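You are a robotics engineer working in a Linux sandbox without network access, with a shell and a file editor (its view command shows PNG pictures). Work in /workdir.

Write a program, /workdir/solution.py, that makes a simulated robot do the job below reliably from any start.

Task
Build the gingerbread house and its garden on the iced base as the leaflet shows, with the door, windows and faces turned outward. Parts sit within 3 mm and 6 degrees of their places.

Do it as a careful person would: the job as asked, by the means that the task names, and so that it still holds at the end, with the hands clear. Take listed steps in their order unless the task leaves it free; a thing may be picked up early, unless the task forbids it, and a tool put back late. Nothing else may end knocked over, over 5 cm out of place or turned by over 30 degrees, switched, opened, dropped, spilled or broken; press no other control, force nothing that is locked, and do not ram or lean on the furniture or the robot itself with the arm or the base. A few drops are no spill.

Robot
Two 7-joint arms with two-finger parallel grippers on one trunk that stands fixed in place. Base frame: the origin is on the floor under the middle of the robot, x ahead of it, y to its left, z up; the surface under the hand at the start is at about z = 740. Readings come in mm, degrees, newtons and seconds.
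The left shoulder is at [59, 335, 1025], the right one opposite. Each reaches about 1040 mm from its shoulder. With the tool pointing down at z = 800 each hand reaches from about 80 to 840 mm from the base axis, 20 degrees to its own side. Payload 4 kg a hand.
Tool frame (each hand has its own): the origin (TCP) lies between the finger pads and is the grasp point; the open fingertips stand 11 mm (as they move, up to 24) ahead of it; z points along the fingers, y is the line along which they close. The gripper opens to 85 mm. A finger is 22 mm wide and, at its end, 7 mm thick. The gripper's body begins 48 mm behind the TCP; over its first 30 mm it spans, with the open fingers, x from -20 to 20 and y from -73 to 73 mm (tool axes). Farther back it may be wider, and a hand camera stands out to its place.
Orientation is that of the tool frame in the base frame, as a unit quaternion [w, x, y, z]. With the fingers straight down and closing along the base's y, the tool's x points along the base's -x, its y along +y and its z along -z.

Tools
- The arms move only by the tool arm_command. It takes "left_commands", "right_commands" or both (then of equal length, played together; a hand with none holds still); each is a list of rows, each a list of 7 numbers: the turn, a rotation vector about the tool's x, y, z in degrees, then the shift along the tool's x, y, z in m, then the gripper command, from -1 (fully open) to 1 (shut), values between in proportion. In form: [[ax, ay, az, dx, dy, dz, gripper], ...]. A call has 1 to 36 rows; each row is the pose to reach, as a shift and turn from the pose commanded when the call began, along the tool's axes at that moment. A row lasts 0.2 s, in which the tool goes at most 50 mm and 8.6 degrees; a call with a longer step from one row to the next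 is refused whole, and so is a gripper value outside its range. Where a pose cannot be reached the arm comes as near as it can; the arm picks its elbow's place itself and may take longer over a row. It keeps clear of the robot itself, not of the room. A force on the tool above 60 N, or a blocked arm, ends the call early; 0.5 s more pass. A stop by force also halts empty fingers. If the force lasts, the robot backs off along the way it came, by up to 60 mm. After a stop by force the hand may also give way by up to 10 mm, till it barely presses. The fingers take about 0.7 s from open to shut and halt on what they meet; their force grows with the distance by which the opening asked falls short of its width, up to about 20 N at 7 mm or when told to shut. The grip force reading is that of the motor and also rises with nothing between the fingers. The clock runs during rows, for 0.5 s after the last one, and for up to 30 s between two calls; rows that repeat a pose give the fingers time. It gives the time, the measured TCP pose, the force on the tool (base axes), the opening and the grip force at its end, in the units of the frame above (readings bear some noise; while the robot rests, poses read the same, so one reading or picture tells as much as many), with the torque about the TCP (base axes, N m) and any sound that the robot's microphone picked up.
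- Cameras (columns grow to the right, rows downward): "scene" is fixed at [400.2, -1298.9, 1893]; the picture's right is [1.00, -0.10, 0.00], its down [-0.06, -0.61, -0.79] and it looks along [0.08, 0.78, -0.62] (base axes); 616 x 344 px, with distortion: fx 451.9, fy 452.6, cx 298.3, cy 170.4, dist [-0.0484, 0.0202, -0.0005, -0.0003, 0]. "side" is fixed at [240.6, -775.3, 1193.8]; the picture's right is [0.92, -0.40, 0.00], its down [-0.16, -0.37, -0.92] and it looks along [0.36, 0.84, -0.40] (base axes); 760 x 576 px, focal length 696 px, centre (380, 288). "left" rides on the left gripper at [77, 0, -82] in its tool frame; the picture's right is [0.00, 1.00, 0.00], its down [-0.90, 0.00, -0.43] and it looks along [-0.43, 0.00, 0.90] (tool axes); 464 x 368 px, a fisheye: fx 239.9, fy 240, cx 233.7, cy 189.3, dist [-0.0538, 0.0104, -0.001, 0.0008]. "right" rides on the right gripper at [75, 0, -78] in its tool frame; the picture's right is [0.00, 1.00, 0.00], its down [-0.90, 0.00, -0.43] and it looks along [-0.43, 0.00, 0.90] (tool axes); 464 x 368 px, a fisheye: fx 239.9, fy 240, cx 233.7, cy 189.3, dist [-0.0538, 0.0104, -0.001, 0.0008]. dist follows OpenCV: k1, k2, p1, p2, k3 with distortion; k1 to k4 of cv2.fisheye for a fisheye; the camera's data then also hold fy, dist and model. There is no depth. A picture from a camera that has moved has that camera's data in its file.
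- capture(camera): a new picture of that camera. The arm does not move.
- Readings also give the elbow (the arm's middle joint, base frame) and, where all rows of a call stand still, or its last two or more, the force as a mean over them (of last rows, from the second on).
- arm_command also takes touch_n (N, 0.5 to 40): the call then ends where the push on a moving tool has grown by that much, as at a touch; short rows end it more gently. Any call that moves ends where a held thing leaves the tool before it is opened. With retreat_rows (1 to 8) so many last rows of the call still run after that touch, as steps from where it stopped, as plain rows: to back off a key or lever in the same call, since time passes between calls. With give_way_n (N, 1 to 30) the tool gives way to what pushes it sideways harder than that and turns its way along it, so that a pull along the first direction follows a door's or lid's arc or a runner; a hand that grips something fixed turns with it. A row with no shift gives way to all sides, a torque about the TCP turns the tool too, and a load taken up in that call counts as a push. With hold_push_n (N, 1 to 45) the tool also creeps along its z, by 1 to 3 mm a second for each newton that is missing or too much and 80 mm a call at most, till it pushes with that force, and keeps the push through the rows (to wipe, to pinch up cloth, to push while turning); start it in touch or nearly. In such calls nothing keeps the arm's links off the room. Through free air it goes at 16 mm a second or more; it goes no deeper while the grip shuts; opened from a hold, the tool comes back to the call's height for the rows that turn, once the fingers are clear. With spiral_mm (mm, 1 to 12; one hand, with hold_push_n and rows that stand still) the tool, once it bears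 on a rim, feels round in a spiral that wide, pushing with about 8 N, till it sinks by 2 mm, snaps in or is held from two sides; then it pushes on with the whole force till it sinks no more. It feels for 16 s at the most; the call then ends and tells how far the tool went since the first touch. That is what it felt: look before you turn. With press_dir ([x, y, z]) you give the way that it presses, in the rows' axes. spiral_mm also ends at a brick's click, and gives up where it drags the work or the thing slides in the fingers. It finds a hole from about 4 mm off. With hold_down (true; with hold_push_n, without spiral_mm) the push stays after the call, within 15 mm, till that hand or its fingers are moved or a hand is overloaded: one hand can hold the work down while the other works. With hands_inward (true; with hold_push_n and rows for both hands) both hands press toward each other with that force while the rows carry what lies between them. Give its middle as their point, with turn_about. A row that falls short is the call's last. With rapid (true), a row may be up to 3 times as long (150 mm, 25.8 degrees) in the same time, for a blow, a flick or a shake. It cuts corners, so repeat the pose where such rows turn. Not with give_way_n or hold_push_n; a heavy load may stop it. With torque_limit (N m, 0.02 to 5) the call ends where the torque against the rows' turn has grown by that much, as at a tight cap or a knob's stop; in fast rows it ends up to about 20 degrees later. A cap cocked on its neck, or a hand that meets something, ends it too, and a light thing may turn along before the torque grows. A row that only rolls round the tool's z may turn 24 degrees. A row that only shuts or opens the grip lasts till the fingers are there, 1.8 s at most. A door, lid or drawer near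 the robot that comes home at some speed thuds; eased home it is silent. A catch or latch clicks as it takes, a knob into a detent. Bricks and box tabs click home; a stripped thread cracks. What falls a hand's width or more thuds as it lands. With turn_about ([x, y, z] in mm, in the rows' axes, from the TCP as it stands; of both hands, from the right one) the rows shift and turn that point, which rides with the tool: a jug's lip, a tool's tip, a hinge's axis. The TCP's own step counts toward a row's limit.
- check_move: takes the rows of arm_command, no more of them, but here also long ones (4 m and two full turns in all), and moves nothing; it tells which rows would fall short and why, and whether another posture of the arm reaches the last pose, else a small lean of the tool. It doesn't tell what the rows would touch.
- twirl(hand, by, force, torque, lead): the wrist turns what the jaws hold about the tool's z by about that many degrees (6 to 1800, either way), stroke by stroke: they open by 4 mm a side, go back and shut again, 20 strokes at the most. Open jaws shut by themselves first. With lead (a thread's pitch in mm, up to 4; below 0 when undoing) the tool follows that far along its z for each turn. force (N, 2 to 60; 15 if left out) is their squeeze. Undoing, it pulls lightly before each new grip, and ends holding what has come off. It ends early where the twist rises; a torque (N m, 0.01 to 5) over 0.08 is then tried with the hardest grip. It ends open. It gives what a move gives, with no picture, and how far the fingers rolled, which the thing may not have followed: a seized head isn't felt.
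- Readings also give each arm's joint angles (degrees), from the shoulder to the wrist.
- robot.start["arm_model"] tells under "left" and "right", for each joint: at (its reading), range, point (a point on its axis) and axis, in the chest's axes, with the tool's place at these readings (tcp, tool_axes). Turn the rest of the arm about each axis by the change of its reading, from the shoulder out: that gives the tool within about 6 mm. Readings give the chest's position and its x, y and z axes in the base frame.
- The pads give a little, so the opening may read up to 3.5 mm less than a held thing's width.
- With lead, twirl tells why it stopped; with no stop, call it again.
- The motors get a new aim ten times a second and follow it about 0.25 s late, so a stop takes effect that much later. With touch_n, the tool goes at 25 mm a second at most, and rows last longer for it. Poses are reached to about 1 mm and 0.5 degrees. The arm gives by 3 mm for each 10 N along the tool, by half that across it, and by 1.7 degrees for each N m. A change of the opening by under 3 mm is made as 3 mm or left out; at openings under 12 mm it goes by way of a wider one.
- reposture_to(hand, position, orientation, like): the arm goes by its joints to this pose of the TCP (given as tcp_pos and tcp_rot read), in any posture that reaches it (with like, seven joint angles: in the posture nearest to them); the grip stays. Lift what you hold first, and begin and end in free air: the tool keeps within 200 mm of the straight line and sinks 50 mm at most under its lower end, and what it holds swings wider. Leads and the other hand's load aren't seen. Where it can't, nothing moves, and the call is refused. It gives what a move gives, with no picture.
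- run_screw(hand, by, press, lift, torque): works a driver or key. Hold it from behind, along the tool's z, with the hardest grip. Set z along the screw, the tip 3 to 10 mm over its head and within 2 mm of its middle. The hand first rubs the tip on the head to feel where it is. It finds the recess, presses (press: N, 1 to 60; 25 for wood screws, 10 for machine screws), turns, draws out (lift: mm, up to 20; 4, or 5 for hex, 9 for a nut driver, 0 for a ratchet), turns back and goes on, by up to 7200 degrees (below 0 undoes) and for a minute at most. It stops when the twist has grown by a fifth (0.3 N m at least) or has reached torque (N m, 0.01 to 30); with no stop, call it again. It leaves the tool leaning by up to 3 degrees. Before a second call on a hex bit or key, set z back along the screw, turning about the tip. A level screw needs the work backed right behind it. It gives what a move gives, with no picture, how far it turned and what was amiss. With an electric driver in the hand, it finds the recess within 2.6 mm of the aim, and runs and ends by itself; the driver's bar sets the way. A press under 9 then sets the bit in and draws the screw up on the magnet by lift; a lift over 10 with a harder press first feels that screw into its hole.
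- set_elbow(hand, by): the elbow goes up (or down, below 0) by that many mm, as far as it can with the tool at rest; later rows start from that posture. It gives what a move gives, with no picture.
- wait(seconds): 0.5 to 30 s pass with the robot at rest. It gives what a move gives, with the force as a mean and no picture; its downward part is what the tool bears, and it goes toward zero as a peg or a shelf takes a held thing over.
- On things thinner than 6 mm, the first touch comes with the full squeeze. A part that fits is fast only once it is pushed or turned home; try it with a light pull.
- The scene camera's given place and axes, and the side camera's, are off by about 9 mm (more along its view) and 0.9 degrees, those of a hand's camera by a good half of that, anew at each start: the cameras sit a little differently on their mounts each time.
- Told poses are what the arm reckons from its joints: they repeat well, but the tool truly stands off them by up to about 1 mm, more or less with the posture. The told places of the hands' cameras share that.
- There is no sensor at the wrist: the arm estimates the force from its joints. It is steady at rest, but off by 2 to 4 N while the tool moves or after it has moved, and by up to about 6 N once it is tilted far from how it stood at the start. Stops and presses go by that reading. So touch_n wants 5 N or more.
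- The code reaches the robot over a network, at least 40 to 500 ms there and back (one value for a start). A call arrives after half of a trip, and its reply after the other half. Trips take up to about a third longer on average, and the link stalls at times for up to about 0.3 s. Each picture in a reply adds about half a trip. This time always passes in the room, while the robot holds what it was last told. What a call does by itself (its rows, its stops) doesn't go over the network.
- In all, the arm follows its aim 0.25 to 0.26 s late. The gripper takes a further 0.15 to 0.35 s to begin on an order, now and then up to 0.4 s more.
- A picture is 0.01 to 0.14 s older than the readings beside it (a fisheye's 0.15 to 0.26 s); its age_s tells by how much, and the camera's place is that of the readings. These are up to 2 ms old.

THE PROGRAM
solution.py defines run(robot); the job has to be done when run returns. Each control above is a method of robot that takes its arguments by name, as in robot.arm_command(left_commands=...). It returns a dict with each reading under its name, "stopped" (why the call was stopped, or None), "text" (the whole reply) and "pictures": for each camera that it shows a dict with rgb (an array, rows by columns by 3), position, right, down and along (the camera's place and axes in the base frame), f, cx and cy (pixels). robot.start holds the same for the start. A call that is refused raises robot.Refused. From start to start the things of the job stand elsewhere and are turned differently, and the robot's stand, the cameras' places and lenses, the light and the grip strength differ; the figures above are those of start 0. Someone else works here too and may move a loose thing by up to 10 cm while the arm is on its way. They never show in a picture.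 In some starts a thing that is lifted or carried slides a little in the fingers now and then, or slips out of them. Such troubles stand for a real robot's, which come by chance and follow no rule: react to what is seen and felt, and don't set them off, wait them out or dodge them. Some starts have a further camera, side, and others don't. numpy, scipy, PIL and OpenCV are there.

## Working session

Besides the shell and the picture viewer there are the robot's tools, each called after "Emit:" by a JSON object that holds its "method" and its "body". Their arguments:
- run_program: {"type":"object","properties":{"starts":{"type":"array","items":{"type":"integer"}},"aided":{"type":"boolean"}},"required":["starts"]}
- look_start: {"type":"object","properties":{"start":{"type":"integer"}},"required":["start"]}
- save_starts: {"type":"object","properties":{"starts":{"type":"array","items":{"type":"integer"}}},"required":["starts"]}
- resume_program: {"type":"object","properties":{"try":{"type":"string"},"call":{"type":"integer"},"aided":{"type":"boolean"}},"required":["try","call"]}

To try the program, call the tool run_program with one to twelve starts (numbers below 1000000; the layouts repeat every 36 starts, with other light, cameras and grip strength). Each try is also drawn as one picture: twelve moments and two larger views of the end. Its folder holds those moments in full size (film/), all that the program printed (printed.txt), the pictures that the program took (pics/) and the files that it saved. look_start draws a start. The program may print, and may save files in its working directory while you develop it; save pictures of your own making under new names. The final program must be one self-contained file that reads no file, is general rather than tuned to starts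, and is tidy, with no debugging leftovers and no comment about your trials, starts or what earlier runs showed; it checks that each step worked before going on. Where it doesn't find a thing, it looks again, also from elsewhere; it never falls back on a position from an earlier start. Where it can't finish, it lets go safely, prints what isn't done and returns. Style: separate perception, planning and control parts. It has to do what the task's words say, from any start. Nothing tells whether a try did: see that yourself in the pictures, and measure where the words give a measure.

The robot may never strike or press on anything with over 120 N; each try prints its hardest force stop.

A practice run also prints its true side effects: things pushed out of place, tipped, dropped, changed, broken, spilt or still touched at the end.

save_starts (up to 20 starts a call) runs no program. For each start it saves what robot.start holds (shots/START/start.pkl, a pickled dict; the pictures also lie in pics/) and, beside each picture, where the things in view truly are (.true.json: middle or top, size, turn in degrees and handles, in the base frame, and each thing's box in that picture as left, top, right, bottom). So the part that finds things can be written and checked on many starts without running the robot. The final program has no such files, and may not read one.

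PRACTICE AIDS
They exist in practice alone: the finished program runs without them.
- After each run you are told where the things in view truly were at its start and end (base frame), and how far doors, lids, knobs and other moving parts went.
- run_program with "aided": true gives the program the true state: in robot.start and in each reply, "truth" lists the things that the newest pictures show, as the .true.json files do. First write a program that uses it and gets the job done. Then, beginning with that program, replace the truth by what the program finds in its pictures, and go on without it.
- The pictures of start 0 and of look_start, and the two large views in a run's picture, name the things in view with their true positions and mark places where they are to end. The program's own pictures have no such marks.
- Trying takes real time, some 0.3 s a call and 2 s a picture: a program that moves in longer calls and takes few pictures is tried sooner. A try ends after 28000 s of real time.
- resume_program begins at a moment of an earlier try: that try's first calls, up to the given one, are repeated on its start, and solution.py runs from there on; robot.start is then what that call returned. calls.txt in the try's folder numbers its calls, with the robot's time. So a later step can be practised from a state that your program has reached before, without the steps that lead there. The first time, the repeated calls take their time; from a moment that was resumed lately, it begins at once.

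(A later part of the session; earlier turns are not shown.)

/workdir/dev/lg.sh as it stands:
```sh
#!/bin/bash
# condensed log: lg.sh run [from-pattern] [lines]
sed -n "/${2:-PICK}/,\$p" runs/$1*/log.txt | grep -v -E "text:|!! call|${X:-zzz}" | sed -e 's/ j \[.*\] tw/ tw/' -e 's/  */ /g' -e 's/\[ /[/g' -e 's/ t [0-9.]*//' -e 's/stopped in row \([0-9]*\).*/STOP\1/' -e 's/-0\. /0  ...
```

```bash
cd /workdir; grep -E "cal |locate" runs/044_start0/log.txt | cut -c1-150 | head -9;  grep -E "locate" runs/041_start0/log.txt | cut -c1-150 | head -3; X="look|locate|^ *\[|cal " W=140 dev/lg.sh 044_start4 "PICK .* cane" 48; grep -E "grip" runs/044_start20/log.txt | head -5;  grep "text:" runs/044_start20/log.txt | sed 's/.*right_tcp_pos/pos/' | cut -c1-150
```

```text
  locate base True [510.82  25.85 748.75] 177.5
  locate wall rack True [686.34 334.74 735.21] -87.6
  locate garden rack False [-5000.     0.     0.] 0.0
  locate first roof True [ 403.15 -281.92  725.1 ] -164.0
  locate second roof True [374.06 239.26 735.2 ] 89.2
  locate leaflet True [826.5   69.15 740.12] -89.2
  locate garden rack True [ 685.99 -240.23  757.35] -92.8
  cal False [0.97 0.96 0.96 0.94 0.98 0.94 0.23 0.27 0.75 0.98 0.5  0.68] [510.3   37.87 762.49] 177.8 3.81 
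  locate base True [510.66  25.28 749.26] 177.5
  locate base True [510.49  25.79 748.44] 177.3
  locate wall rack True [686.37 334.35 735.16] -87.6
  locate garden rack False [-5000.     0.     0.] 0.0
PICK front cane right call 319 cost 0.2 lean 0 hold [10.7 0 67.6 0 0 -90 ] cpu 111
 move 320 left [380 620 1090.] err [0.75 -1.98 -0.62 -0.16 0.24 -0.17] F [-0.3, -0.6, 1.0] w 85.2 0.0 tw -90 
 move 321 right [722.33 -325.96 878.6 ] err [1.63 -0.37 -0.21 -0.04 0.12 0.06] F [0.6, -0.7, 1.5] w 41.7 0.1 tw -11 
 fit garden rack 1 [0.56 0.07 0 0 0 -0.84] 144/198
 fit front cane 1 [-0.76 0.01 -0.02 -0.41 -0.06 0.21] 52/92
 move 323 right [721.25 -323.86 863.79] err [0.19 -0.01 -0.06 0.08 0.01 0.16] F [0.7, 0.4, 1.4] w 41.7 0.1 tw -10 
 move 324 right [719.89 -319.58 824.04] err [-0.27 0.23 0.48 0.09 0.02 0.15] F [0.2, -0.6, 1.2] w 41.7 0.1 tw -10 
 grip 325 right 24.5 27.3 5.0
 move 326 right [720.28 -321.54 838.64] err [0.26 -0.05 -0.6 -0.07 0.11 0.1 ] F [-0.4, -1.5, -2.3] w 27.3 4.7 tw -10 
PUT left cane call 326
 move 327 right [559.49 100.87 848.16] err [-0.03 0.26 -1.39 0.07 0.05 0.16] F [0.8, -1.6, -0.5] w 27.3 5.0 tw -45 
 fit base 1 [0.04 -0.04 0 0 0 -0.01] 52/63
 fit front cane 1 [-3.05 -0.57 3.98 -0.3 -0.59 -0.13] 49/73
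 measured True front cane true ndy cane [0.66 4. 4.25] dyaw 0.3 tilt 2
 move 329 right [559.96 103.81 845.19] err [0.34 -0.92 -0.08 -0.18 0.03 0.04] F [-0.1, -1.7, 0.5] w 27.3 4.8 tw -45 
 move 330 right [560.27 103.79 830.22] err [0.44 0.78 -3.08 -0.37 0.09 0.03] F [0.2, -2.3, 3.9] w 27.6 4.5 tw -45 
 move 331 right [562.11 104.38 833.38] err [0.39 -1.17 0.02 -0.01 -0.01 0.02] F [0.4, -2.1, 2.0] w 27.6 4.9 tw -45 
 grip 332 right 35 34.8 0.0
 move 333 right [559.42 103.64 882.29] err [-0.48 -0.39 0.71 0.07 0.08 0.01] F [-0.1, -1.5, -2.2] w 34.8 0.1 tw -46 
 move 334 right [517.83 127.2 878.64] err [0.54 -0.15 1.25 -0.04 0 -0.29] F [0.5, -0.6, 2.0] w 84.9 0.1 tw -45 
 fit base 1 [0.08 -0.26 0 0 0 0 ] 78/91
 fit front cane 1 [0.3 0.66 -2.06 -1.08 -0.39 -0.09] 18/71
 measured False front cane true ndy cane [23.28 -24.88 -21.52] dyaw 39.3 tilt 90
 move 336 right [597.76 40.39 913.96] err [0.29 1.34 1.56 -0.08 -0.15 -0.18] F [-0.5, -1.6, -0.5] w 85.2 0.1 tw 45 
 fit base 1 [0 0 0 0 0 0.] 0/0
 fit front cane 1 [0 0 0 0 0 0.] 0/34
 measured False front cane true ndy cane [23.28 -24.88 -21.52] dyaw 39.3 tilt 90
 move 338 right [553. 117.92 889.85] err [0.2 0.06 -0.77 0.15 -0.05 -0.15] F [2.2, -2.1, 0.7] w 85.2 0.1 tw -0 
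 fit base 1 [0.05 -0.02 0 0 0 0 ] 63/68
 fit front cane 1 [2.77 -1.82 0.43 4.08 2.78 -0.64] 9/76
 measured False front cane true ndy cane [23.28 -24.88 -21.52] dyaw 39.3 tilt 90
 DONE left cane est err [0 0 0 0 0 0.] true ndy cane [23.28 -24.88 -21.52] dyaw 39.3 tilt 90
SAY The left cane could not be confirmed in its place.
PICK rear cane right call 339 cost 0.3 lean 0 hold [10.7 -2.41 66.02 9.42 9.42 -89.64] cpu 114
 move 340 right [757.52 -317.34 877.03] err [-0.64 0.52 1. 0.07 0.01 -0.05] F [-1.0, -0.6, -0.5] w 41.1 0.0 tw -11 
 fit garden rack 1 [-1.28 -0.14 0 0 0 0.51] 138/155
 fit rear cane 1 [-1.73 -0.07 0 0.08 -0.16 0.22] 44/87
 move 342 right [756.78 -312.23 862.38] err [0.59 0.41 -0.1 0.13 -0.05 0.13] F [0.3, -2.1, 0.7] w 41.1 0.2 tw -11 
 move 343 right [755.73 -307.94 822.62] err [-0.22 -0.79 0.24 0.14 -0.05 0.13] F [0.4, -2.8, 0.9] w 41.1 0.1 tw -10 
 grip 344 right 24.5 27.3 5.9
 move 345 right [755.76 -308.95 837.54] err [-0.04 -0.34 -0.49 0.09 -0.04 0.09] F [1.1, -1.3, -1.3] w 27.3 5.9 tw -11 
PUT right cane call 345
 move 346 right [500.3 97.77 846.77] err [-0.29 0.29 1.13 -0.11 0.35 0.08] F [-0.4, 0.5, 0.5] w 27.3 5.2 tw 141 
 fit base 1 [0.02 0.2 0 0 0 0.02] 20/56
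 fit rear cane 1 [-0.48 -0.59 0.43 0.08 0.21 -0.03] 26/72
 measured False rear cane true ndy cane [1.12 2.2 1.72] dyaw 0.4 tilt 4
 move 348 right [499.62 96.32 839.77] err [-0.28 0.71 0.63 -0.06 0.42 0.16] F [0.4, 0.5, 0.8] w 27.3 5.8 tw 141 
 move 349 right [499.09 96.78 824.76] err [0.15 -0.13 -3.5 0.06 0.07 0.03] F [0.8, -0.3, 1.8] w 27.3 5.1 tw 142 STOP7
  grip 33 right 7.2 10.4 11.7
      text: time_s: 104.1 | left_tcp_pos: [313.6, 70.6, 768.4] | left_tcp_rot: [0.004, 0.994, 0.027, -0.105] | left_ft_force: [-1.3, -0.3, 18.5] | left_still pressing with: 18 | left_ft_torque: [0.27, 0.01, -0.31] | left_gripper_width: 85.5 | left_finger_force: 0.3 | left_joint angles: [51.8, 39.9, 18.9, 114.4, -30.7, 41.1, -13.4] | left_elbow: [231.9, 120.0, 1346.0] | right_tcp_pos: [539.3, -194.3, 768.4] | right_tcp_rot: [0.069, 0.729, 0.677, -0.074] | right_ft_force: [0.3, -1.3, -1.8] | right_ft_torque: [0.06, 0.16, -0.03] | right_gripper_width: 4.3 | right_finger_force: 0.1 | right_joint angles: [18.0, 48.4, -6.8, 90.0, 20.7, 49.0, 48.3] | right_elbow: [361.1, -238.1, 1304.1] | right joints allow a turn about the tool's z of: [280.0, 
  grip 72 right 7.2 9.7 5.7
      text: time_s: 214.0 | left_tcp_pos: [311.7, 71.2, 768.8] | left_tcp_rot: [0.002, 0.994, 0.004, -0.108] | left_ft_force: [-0.6, 1.5, 19.6] | left_still pressing with: 18 | left_ft_torque: [0.14, 0.0, -0.27] | left_gripper_width: 85.5 | left_finger_force: 0.4 | left_joint angles: [56.2, 41.0, 25.1, 114.4, -35.2, 43.8, -6.5] | left_elbow: [219.9, 102.0, 1341.0] | right_tcp_pos: [533.9, -222.1, 767.1] | right_tcp_rot: [0.001, 0.73, 0.683, 0.001] | right_ft_force: [0.4, -1.0, -2.7] | right_ft_torque: [0.15, 0.12, -0.1] | right_gripper_width: 6.9 | right_finger_force: 0.6 | right_joint angles: [14.2, 44.3, 2.4, 98.3, -2.7, 37.3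, 75.8] | right_elbow: [346.2, -263.1, 1326.0] | right joints allow a turn about the tool's z of: [300.0, -150.0]
  grip 112 right 7.2 9.7 4.4
pos: [539.3, -194.3, 768.4] | right_tcp_rot: [0.069, 0.729, 0.677, -0.074] | right_ft_force: [0.3, -1.3, -1.8] | right_ft_torque: [0.06, 0.16, -0.03] 
pos: [533.9, -222.1, 767.1] | right_tcp_rot: [0.001, 0.73, 0.683, 0.001] | right_ft_force: [0.4, -1.0, -2.7] | right_ft_torque: [0.15, 0.12, -0.1] | r
pos: [533.2, -222.2, 768.4] | right_tcp_rot: [0.073, 0.728, 0.678, -0.076] | right_ft_force: [0.0, -3.7, 0.0] | right_ft_torque: [0.23, 0.01, -0.03] |
pos: [532.1, -222.6, 768.5] | right_tcp_rot: [0.143, 0.714, 0.668, -0.152] | right_ft_force: [-0.2, -2.9, 0.2] | right_ft_torque: [0.33, -0.12, 0.01] 
```

```bash
cd /workdir && wc -l src/*.py && cat src/1_geometry.py src/2_kit.py
```

```text
  274 src/1_geometry.py
  175 src/2_kit.py
  487 src/3_perception.py
  489 src/4_planning.py
  122 src/5_control.py
  339 src/6_job.py
 1886 total
"""Builds the gingerbread house and its garden on the iced base, as the leaflet shows.

Lengths are in mm, angles in degrees, poses are 4 x 4 matrices. The parts of this file:
geometry, the kit, perception, planning, control and the job itself.
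"""
import functools
import itertools
import math

import cv2
import numpy as np
from scipy.spatial.transform import Rotation

# =====================================================================================
# Geometry
# =====================================================================================

UP = np.array([0.0, 0.0, 1.0])
inverse = np.linalg.inv
norm = np.linalg.norm


def unit(v):
    v = np.asarray(v, float)
    return v / np.maximum(norm(v, axis=-1, keepdims=True), 1e-9)


def dot(a, b):
    return (a * b).sum(-1)


def make_pose(rotation, position):
    pose = np.eye(4)
    pose[:3, :3], pose[:3, 3] = rotation, position
    return pose


def frame(x=0.0, y=0.0, z=0.0, rx=0.0, ry=0.0, rz=0.0):
    """A pose from turns about the fixed x, y and z axes, followed by a shift."""
    (cx, sx), (cy, sy), (cz, sz) = ((math.cos(math.radians(a)), math.sin(math.radians(a))) for a in (rx, ry, rz))
    return np.array([[cz * cy, cz * sy * sx - sz * cx, cz * sy * cx + sz * sx, x],
                     [sz * cy, sz * sy * sx + cz * cx, sz * sy * cx - cz * sx, y],
                     [-sy, cy * sx, cy * cx, z], [0.0, 0.0, 0.0, 1.0]])


def from_step(step):
    """A pose from six numbers: a shift and a rotation vector."""
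    return make_pose(Rotation.from_rotvec(step[3:], degrees=True).as_matrix(), step[:3])


def to_step(pose):
    return np.r_[pose[:3, 3], Rotation.from_matrix(pose[:3, :3]).as_rotvec(degrees=True)]


def apply(pose, points):
    return np.asarray(points, float) @ pose[:3, :3].T + pose[:3, 3]


def shifted(pose, shift):
    return make_pose(pose[:3, :3], pose[:3, 3] + shift)


def turned(pose, rotation_vector, point):
    """The pose after a turn about an axis through a point, both in the outer frame."""
    turn = Rotation.from_rotvec(rotation_vector, degrees=True).as_matrix()
    return make_pose(turn, point - turn @ point) @ pose


def gap(a, b):
    """The distance and the angle between two poses."""
    step = to_step(inverse(a) @ b)
    return norm(step[:3]), norm(step[3:])


def even_steps(poses, shift, turn):
    """Poses along a path, its first left out, each at most a shift and a turn from the one before."""
    steps = [to_step(inverse(a) @ b) for a, b in zip(poses, poses[1:])]
    done = np.cumsum([0] + [max(norm(step[:3]) / shift, norm(step[3:]) / turn, 1e-6) for step in steps])
    stations = np.interp(np.linspace(0, done[-1], math.ceil(done[-1]) + 1)[1:-1], done, range(len(done)))
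    return [poses[int(s)] @ from_step(steps[int(s)] * (s % 1)) for s in stations] + poses[-1:]


def heading(pose):
    return math.degrees(math.atan2(pose[1, 0], pose[0, 0]))


def slant(pose):
    return math.degrees(math.acos(min(1.0, pose[2, 2])))


def level(pose):
    return frame(*pose[:3, 3], rz=heading(pose))


def direction(angle):
    return np.array([math.cos(math.radians(angle)), math.sin(math.radians(angle)), 0.0])


def along_line(point, line):
    """The pose at a point whose x runs along a line and whose y is level."""
    y = unit(np.cross(UP, line))
    return make_pose(np.c_[unit(line), y, np.cross(unit(line), y)], point)


def smooth(share):
    share = min(max(share, 0.0), 1.0)
    return share * share * (3 - 2 * share)


def arc(x, y, radius, start, stop, count):
    return [(x, y) + radius * direction(a)[:2] for a in np.linspace(start, stop, count)]


def circle(x, y, radius, count=16):
    return arc(x, y, radius, 0, 360, count + 1)[:-1]


def rectangle(x, y, width, depth):
    return [(x + i * width / 2, y + j * depth / 2) for i, j in ((-1, -1), (1, -1), (1, 1), (-1, 1))]


def mirrored(half):
    """A whole outline from its right half, which runs from the bottom to the top."""
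    return list(half) + [(-x, y) for x, y in reversed(half) if abs(x) > 1e-6]


def spread(length, spacing):
    """Evenly spaced fractions of a length, clear of both ends."""
    count = max(1, round(length / spacing))
    return (np.arange(count) + 0.5) / count


# Colour classes, as bits
BROWN, TAN, GREY, WHITE, RED, GREEN, DARK = (1 << k for k in range(7))
PALE = GREY | WHITE
ANY = BROWN | TAN | PALE | RED | GREEN

# Kinds of feature: the outline against the background, an edge on a face, a thin line on a face
OUTLINE, EDGE, LINE = range(3)


class Features:
    """Points on a model where a picture shows a change of colour.

    Each has five vectors (point, tangent, outward direction, the normals of the two faces that
    meet there) and three numbers (kind, colours inside, colours outside).
    """

    def __init__(self, vectors=(), codes=()):
        self.vectors = np.array(vectors, float).reshape(-1, 5, 3)
        self.codes = np.array(codes, int).reshape(-1, 3)

    def __add__(self, other):
        return Features(np.r_[self.vectors, other.vectors], np.r_[self.codes, other.codes])

    def __getitem__(self, chosen):
        return Features(self.vectors[chosen], self.codes[chosen])

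    def __len__(self):
        return len(self.codes)

    def moved(self, pose):
        vectors = self.vectors @ pose[:3, :3].T
        vectors[:, 0] += pose[:3, 3]
        return Features(vectors, self.codes)


def marks(points, height, kind, inside, outside, closed=False, spacing=4.0):
    """Features along a line on a face that looks along z; its inside lies on the left."""
    points = [np.array([x, y, height]) for x, y in points]
    vectors = []
    for a, b in zip(points, points[1:] + points[:1] * closed):
        tangent = unit(b - a)
        vectors += [(a + (b - a) * f, tangent, np.cross(tangent, UP), UP, UP) for f in spread(norm(b - a), spacing)]
    return Features(vectors, [(kind, inside, outside)] * len(vectors))


class Prism:
    """A counter-clockwise polygon drawn out along its z, set into a model by a pose."""

    def __init__(self, outline, low, high, colour, place=np.eye(4)):
        self.corners = np.array(outline, float)
        self.sides = np.roll(self.corners, -1, axis=0) - self.corners
        self.low, self.high, self.colour, self.place = low, high, colour, place
        self.bounds = np.array([np.r_[self.corners.min(0), low], np.r_[self.corners.max(0), high]])

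    def features(self, spacing, outside, caps=True):
        vectors = []
        tangents = unit(np.c_[self.sides, np.zeros(len(self.sides))])
        normals = np.cross(tangents, UP)
        for k, (corner, side) in enumerate(zip(self.corners, self.sides)):
            for z, cap in ((self.low, -UP), (self.high, UP)) * caps:
                vectors += [(np.r_[corner + side * f, z], tangents[k], normals[k] + cap, normals[k], cap)
                            for f in spread(norm(side), spacing)]
            if np.cross(tangents[k - 1], tangents[k])[2] > 0.01:
                length = self.high - self.low
                vectors += [(np.r_[corner, self.low + length * f], UP, normals[k - 1] + normals[k],
                             normals[k - 1], normals[k]) for f in spread(length, min(spacing, length / 3))]
        return Features(vectors, [(OUTLINE, self.colour, outside)] * len(vectors)).moved(self.place)

    def cloud(self):
        """Points on the surface, for collision checks."""
        contour = self.corners.astype(np.float32)
        flat = [c + s * f for c, s in zip(self.corners, self.sides) for f in np.arange(0, 1, 1 / math.ceil(norm(s) / 8))]
        grid = itertools.product(*(np.arange(a + 7, b, 14.0) for a, b in self.bounds.T[:2]))
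        flat += [p for p in grid if cv2.pointPolygonTest(contour, p, False) > 0]
        heights = np.linspace(self.low, self.high, 2 + int((self.high - self.low) / 19))
        return apply(self.place, [(x, y, z) for x, y in flat for z in heights])

    def entry(self, pose, origin, rays):
        """How many ray lengths from the origin each ray enters the prism (infinite for a miss)."""
        back = inverse(pose @ self.place)
        start, rays = apply(back, origin), rays @ back[:3, :3].T + 1e-9
        limits = (self.bounds[:, None] - start) / rays
        first, last = limits.min(0), limits.max(0)
        near = (first.max(1) < last.min(1)) & (last.min(1) > 0)
        result = np.full(len(rays), np.inf)
        if near.any():
            ray, first, last = rays[near, None], first[near, 2:], last[near, 2:]
            to = self.corners - start[:2]
            cross = ray[..., 0] * self.sides[:, 1] - ray[..., 1] * self.sides[:, 0] + 1e-15
            at = (to[:, 0] * self.sides[:, 1] - to[:, 1] * self.sides[:, 0]) / cross
            along = (to[:, 0] * ray[..., 1] - to[:, 1] * ray[..., 0]) / cross
            crossed = (along >= 0) & (along < 1) & (at > first)
            through_side = np.where(crossed & (at < last), at, np.inf).min(1)
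            result[near] = np.where(crossed.sum(1) % 2 == 1, first[:, 0], through_side)
        return result


def first_hits(solids, origin, rays):
    """Where each ray first meets one of the solids (pairs of a prism and a pose), and its colour (0 for a miss)."""
    entries = np.array([solid.entry(pose, origin, rays) for solid, pose in solids])
    colours = np.array([solid.colour for solid, _ in solids])
    return entries.min(0), colours[entries.argmin(0)] * np.isfinite(entries.min(0))


def solids_of(things):
    return [(solid, thing.pose) for thing in things for solid in thing.model.solids]


def margin(model, pose, cloud):
    """The level distance of points from the outline of a thing; below 0 where they lie inside it."""
    beyond = np.abs(apply(inverse(level(pose)), cloud) - model.middle)[:, :2] - np.ptp(model.bounds, axis=0)[:2] / 2
    return (norm(np.maximum(beyond, 0), axis=1) + np.minimum(beyond.max(1), 0)).min()


class Model:
    """The shape and the look of one kind of thing."""

    def __init__(self, solids, features):
        self.solids, self.features = solids, features
        self.cloud = np.vstack([solid.cloud() for solid in solids])
        self.bounds = np.array([self.cloud.min(0), self.cloud.max(0)])
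        self.middle = self.bounds.mean(0)


class Thing:
    """A thing in the room. It moves with its parent: a rack, the base or a hand."""

    def __init__(self, name, model, local, parent=None):
        self.name, self.model, self.local, self.parent = name, model, local, parent

    @property
    def pose(self):
        return self.local if self.parent is None else self.parent.pose @ self.local

    def put(self, pose, parent):
        self.parent = parent
        self.local = pose if parent is None else inverse(parent.pose) @ pose

    def correct(self, change):
        self.put(change @ self.pose, self.parent)


# =====================================================================================
# The kit and the gripper
# =====================================================================================

TABLE_Z = 740.0
BASE_SIZE, RACK_SIZE, ROOF_SIZE = (300.0, 220.0, 16.0), (200.0, 190.0, 18.0), (104.0, 160.0, 7.0)
LEAFLET_FOOT = (380.0, 50.0, 0.0)
STICK_LENGTH, STICK_RADIUS = 150.0, 5.0
TAB_DEPTH = 12.0
APEX, PITCH = 121.6, 40.0
STANDING = frame(rx=90)     # a standing cookie: x across, z up, its iced face toward -y


def tab(half):
    return [(half - 1.5, -TAB_DEPTH), (half, 1.5 - TAB_DEPTH), (half, 0)]


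def on_slope(down, out):
    c, s = direction(PITCH)[:2]
    return down * c + out * s, APEX - down * s + out * c


def cookie(half_outline, icing=Features(), colour=BROWN):
    plate = Prism(mirrored(half_outline), -3.5, 3.5, colour, STANDING)
    return Model([plate], plate.features(3.0, ANY & ~colour & ~RED) + icing.moved(STANDING))


def piping(lines, height):
    return sum((marks(line, height, LINE, PALE, BROWN) for line in lines), Features())


def slab(size, colour):
    """A board with rounded corners and its origin in the middle of its top."""
    x, y, radius = size[0] / 2 - 5, size[1] / 2 - 5, 5
    return Prism(mirrored(arc(x, -y, radius, -90, 0, 3) + arc(x, y, radius, 0, 90, 3)), -size[2], 0, colour)


def rod(start, end, radius, colour):
    axis = unit(np.subtract(end, start))
    side = unit(np.cross([0.3, 1.0, 0.1], axis))
    place = make_pose(np.c_[side, np.cross(axis, side), axis], start)
    return Prism(circle(0, 0, radius, 12), 0, norm(np.subtract(end, start)), colour, place)


def make_base():
    """The base, and a model of its slots alone."""
    slots = [(HOUSE_X, y, 63.4) for y in GABLE_Y] + [(x, y, 31.2) for x, y in GARDEN_SLOTS.values()]
    outlines = [rectangle(x, y, length, 10.3) for x, y, length in slots]
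    outlines += [circle(x, CANE_Y, 5.55, 12) for x in CANE_X]
    cake, icing = slab(BASE_SIZE, BROWN), Prism(rectangle(0, 0, BASE_SIZE[0] - 12, BASE_SIZE[1] - 12), -1, 0.05, WHITE)
    rim, edges = cake.features(7.0, PALE), sum((marks(o, 0, EDGE, BROWN, PALE, True, 3.5) for o in outlines), Features())
    return Model([cake, icing], edges + rim[rim.vectors[:, 0, 2] < -1]), Model([icing], edges)


def make_leaflet():
    """It leans back toward +y. The origin is the middle of the strip of table under its foot."""
    width, depth = LEAFLET_FOOT[:2]
    sheet = Prism(rectangle(0, 150, width, 300), -0.2, 0, WHITE, frame(y=-depth / 2, rx=58.5))
    foot = marks([(-width / 2, 110), (-width / 2, 0), (width / 2, 0), (width / 2, 110)], 0, EDGE, PALE, GREY, spacing=5.0)
    return Model([sheet], foot.moved(sheet.place))


def make_rack():
    board = slab(RACK_SIZE, TAN)
    return Model([board], board.features(7.0, PALE))


def make_roof():
    """Origin under the knob; x runs from the ridge to the eave and y along the ridge."""
    plate = Prism(rectangle(0, 0, *ROOF_SIZE[:2]), 0, 7, BROWN)
    knob = Prism(circle(0, 0, 9.6), 7, 24, RED)
    rows = {-46: range(-7, 8, 2), -26: (-2, 0, 2), -6: (-7, -5, -3, 3, 5, 7), 16.5: range(-6, 7, 2), 38: range(-7, 8, 2)}
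    scallops = [arc(x, 9.5 * k, 9.5, -60, 60, 4) for x, places in rows.items() for k in places]
    holes = [marks(rectangle(-21, y, 20.2, 9.2), 7, EDGE, PALE, BROWN, True) for y in (-50, 50)]
    features = plate.features(6.0, PALE | TAN) + knob.features(6.0, BROWN, False) + piping(scallops, 7.6)
    return Model([plate, knob], sum(holes, features))


def make_cane():
    """Origin where the stem enters its hole; the hook points along x."""
    path = [(x, 0, z) for x, z in [(0, -TAB_DEPTH)] + arc(11, 48.5, 11, 180, -20, 6)]
    rods = [rod(a, b, 3.8, colour) for a, b, colour in zip(path, path[1:], [RED] + [RED, PALE] * 3)]
    features = rods[0].features(5.0, PALE | TAN, False)
    for k, piece in enumerate(rods[1:]):
        features += piece.features(1.5, BROWN | TAN if k % 2 else ~RED, False)
    for k, angle in enumerate(range(140, 0, -40)):
        joint = frame(11, 0, 48.5, ry=-angle) @ frame(11)
        features += Features([(3.9 * d, np.cross(UP, d), UP * (-1) ** (k + 1), d, d) for d in map(direction, range(0, 360, 20))],
                             [(EDGE, RED, PALE | DARK)] * 18).moved(joint)
    return Model(rods, features)


def make_stick():
    """Origin in its middle; it lies along x."""
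    body = rod((-STICK_LENGTH / 2, 0, 0), (STICK_LENGTH / 2, 0, 0), STICK_RADIUS, RED)
    return Model([body], body.features(4.0, PALE | BROWN | TAN))


# Where the parts go, in the frame of the base, whose garden lies toward -y
HOUSE_X, GABLE_Y = -30.0, (-15.0, 85.0)
CANE_X, CANE_Y = (-58.0, -14.0), -80.0
GARDEN_SLOTS = {"gingerbread man": (40.0, -72.0), "snowman": (105.0, -35.0), "forked tree": (105.0, 50.0),
                "left fence": (-108.0, -92.0), "right fence": (108.0, -92.0)}

GABLE_OUTLINE = (tab(30) + [(66, 0), (66, 66.2), (55.7, 74.8), (54.35, 72), (54.35, 36), (45.65, 36), (45.65, 72),
                            (44.2, 76), (44.2, 84.5)]
                 + [on_slope(*p) for p in ((40, 0), (40, 9), (38, 12), (24, 12), (22, 9), (22, 0), (0, 0))])
TREE_SIDE = [(33, 0), (33, 13), (17.5, 35), (26, 35), (13.5, 57), (20.5, 57)]
WINDOW_BARS = [line for s in (-1, 1) for k in (-1, 0, 1)
               for line in ([(21 * s + 12 * k, 22), (21 * s + 12 * k, 46)], [(11 * s, 34 + 14 * k), (31 * s, 34 + 14 * k)])]
FENCE_BARS = [[(x, 4), (x, 26)] for x in (-25.5, -8.5, 8.5, 25.5)] + [[(-29, z), (29, z)] for z in (9.5, 19.5)]

BASE, SLOTS = make_base()
LEAFLET = make_leaflet()
RACK = make_rack()
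ROOF = make_roof()
CANE = make_cane()
STICK = make_stick()
DOOR_GABLE = cookie(GABLE_OUTLINE, marks([(15, 7)] + arc(0, 35.5, 15, 0, 180, 9) + [(-15, 7)], 4, EDGE, RED, ANY & ~RED))
WINDOW_GABLE = cookie(GABLE_OUTLINE)
WALL = cookie([(43.7, 0), (45.65, 3), (45.65, 38), (54.35, 38), (54.35, 3), (56.3, 0), (68, 0), (68, 74)],
              piping(WINDOW_BARS, 4))
FENCE = cookie(tab(14) + [(34, 0), (34, 25.5), (25.5, 35), (17, 25.5), (8.5, 35), (0, 25.5)], piping(FENCE_BARS, 4))
MAN = cookie(tab(14) + [(17.3, 6), (16, 11), (10.7, 19.5), (10.7, 34)] + arc(19, 40, 6, -90, 90, 5)
             + arc(0, 57, 12, -66, 90, 7))
SNOWMAN = cookie(tab(14) + arc(0, 17, 20, -45, 66, 7) + arc(0, 46, 13, -45, 90, 6),
                 marks(arc(0, 17, 18.3, -45, 225, 16), 3.8, EDGE, PALE, BROWN | TAN))
FORKED_TREE = cookie(tab(14) + TREE_SIDE + [(10.5, 76), (5.8, 76), (4.35, 73), (4.35, 40)], colour=BROWN | GREEN)
POINTED_TREE = cookie([(0, 42), (4.35, 42), (4.35, 3), (5.8, 0)] + TREE_SIDE + [(0, 96)], colour=BROWN | GREEN)

# What stands in each rack: name, model and pose in the rack's frame, whose front lies toward -y
RACK_CONTENTS = {
    "wall rack": [("window gable", WINDOW_GABLE, frame(-12.5, 72)), ("door gable", DOOR_GABLE, frame(-12.5, 24)),
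                  ("rear wall", WALL, frame(-12.5, -24, -TAB_DEPTH)), ("front wall", WALL, frame(-12.5, -72, -TAB_DEPTH))],
    "garden rack": [("forked tree", FORKED_TREE, frame(-52, 65)), ("pointed tree", POINTED_TREE, frame(52, 65, -TAB_DEPTH)),
                    ("gingerbread man", MAN, frame(-70, 0)), ("snowman", SNOWMAN, frame(4, 0)),
                    ("first fence", FENCE, frame(-52, -65)), ("second fence", FENCE, frame(52, -65)),
                    ("front cane", CANE, frame(72.8, -20, ry=6.5)), ("rear cane", CANE, frame(72.8, 20, ry=6.5))]}


def on_table(model, pose):
    """The pose in which a thing rests level on the table there."""
    return frame(*pose[:2, 3], TABLE_Z - model.bounds[0, 2], rz=heading(pose))


CAMERA = np.array([76.0, 0.0, -80.0])       # in the tool frame


def fingertip(opening):
    """How far the fingertips stand ahead of the TCP."""
    return math.sqrt(57.0 ** 2 - (opening / 2 - 5) ** 2) - 32.6


def finger_boxes(opening):
    """Boxes (lowest and highest corner, in the tool frame) around the fingers and their links."""
    h, t = opening / 2, fingertip(opening)
    finger = [(11, h, h + 7.5, t - 38, t), (11, h, h + 14, t - 43, t - 6), (14, h, min(h + 33, 74), t - 54, t - 42),
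              (17, min(h, 15), min(h + 46, 74), t - 70, t - 54)]
    boxes = [((-x, a, z0), (x, b, z1)) for x, y0, y1, z0, z1 in finger for a, b in ((y0, y1), (-y1, -y0))]
    span = 66 + opening / 10
    return np.array(boxes + [((-20, -span, -88), (20, span, -46))])


def hand_boxes(opening):
    """The fingers, the gripper's body, the cameras and the wrist."""
    rest = [((-57, -45, -190), (39, 45, -78)), ((39, -18, -125), (101, 18, -79)),
            ((39, -48, -190), (86, 48, -120)), ((-48, -48, -360), (48, 48, -190))]
    return np.r_[finger_boxes(opening), rest]


@functools.cache
def hand_model(opening):
    return Model([Prism(rectangle(*(a + b)[:2] / 2, *(b - a)[:2]), a[2], b[2], DARK) for a, b in hand_boxes(opening)], Features())
```

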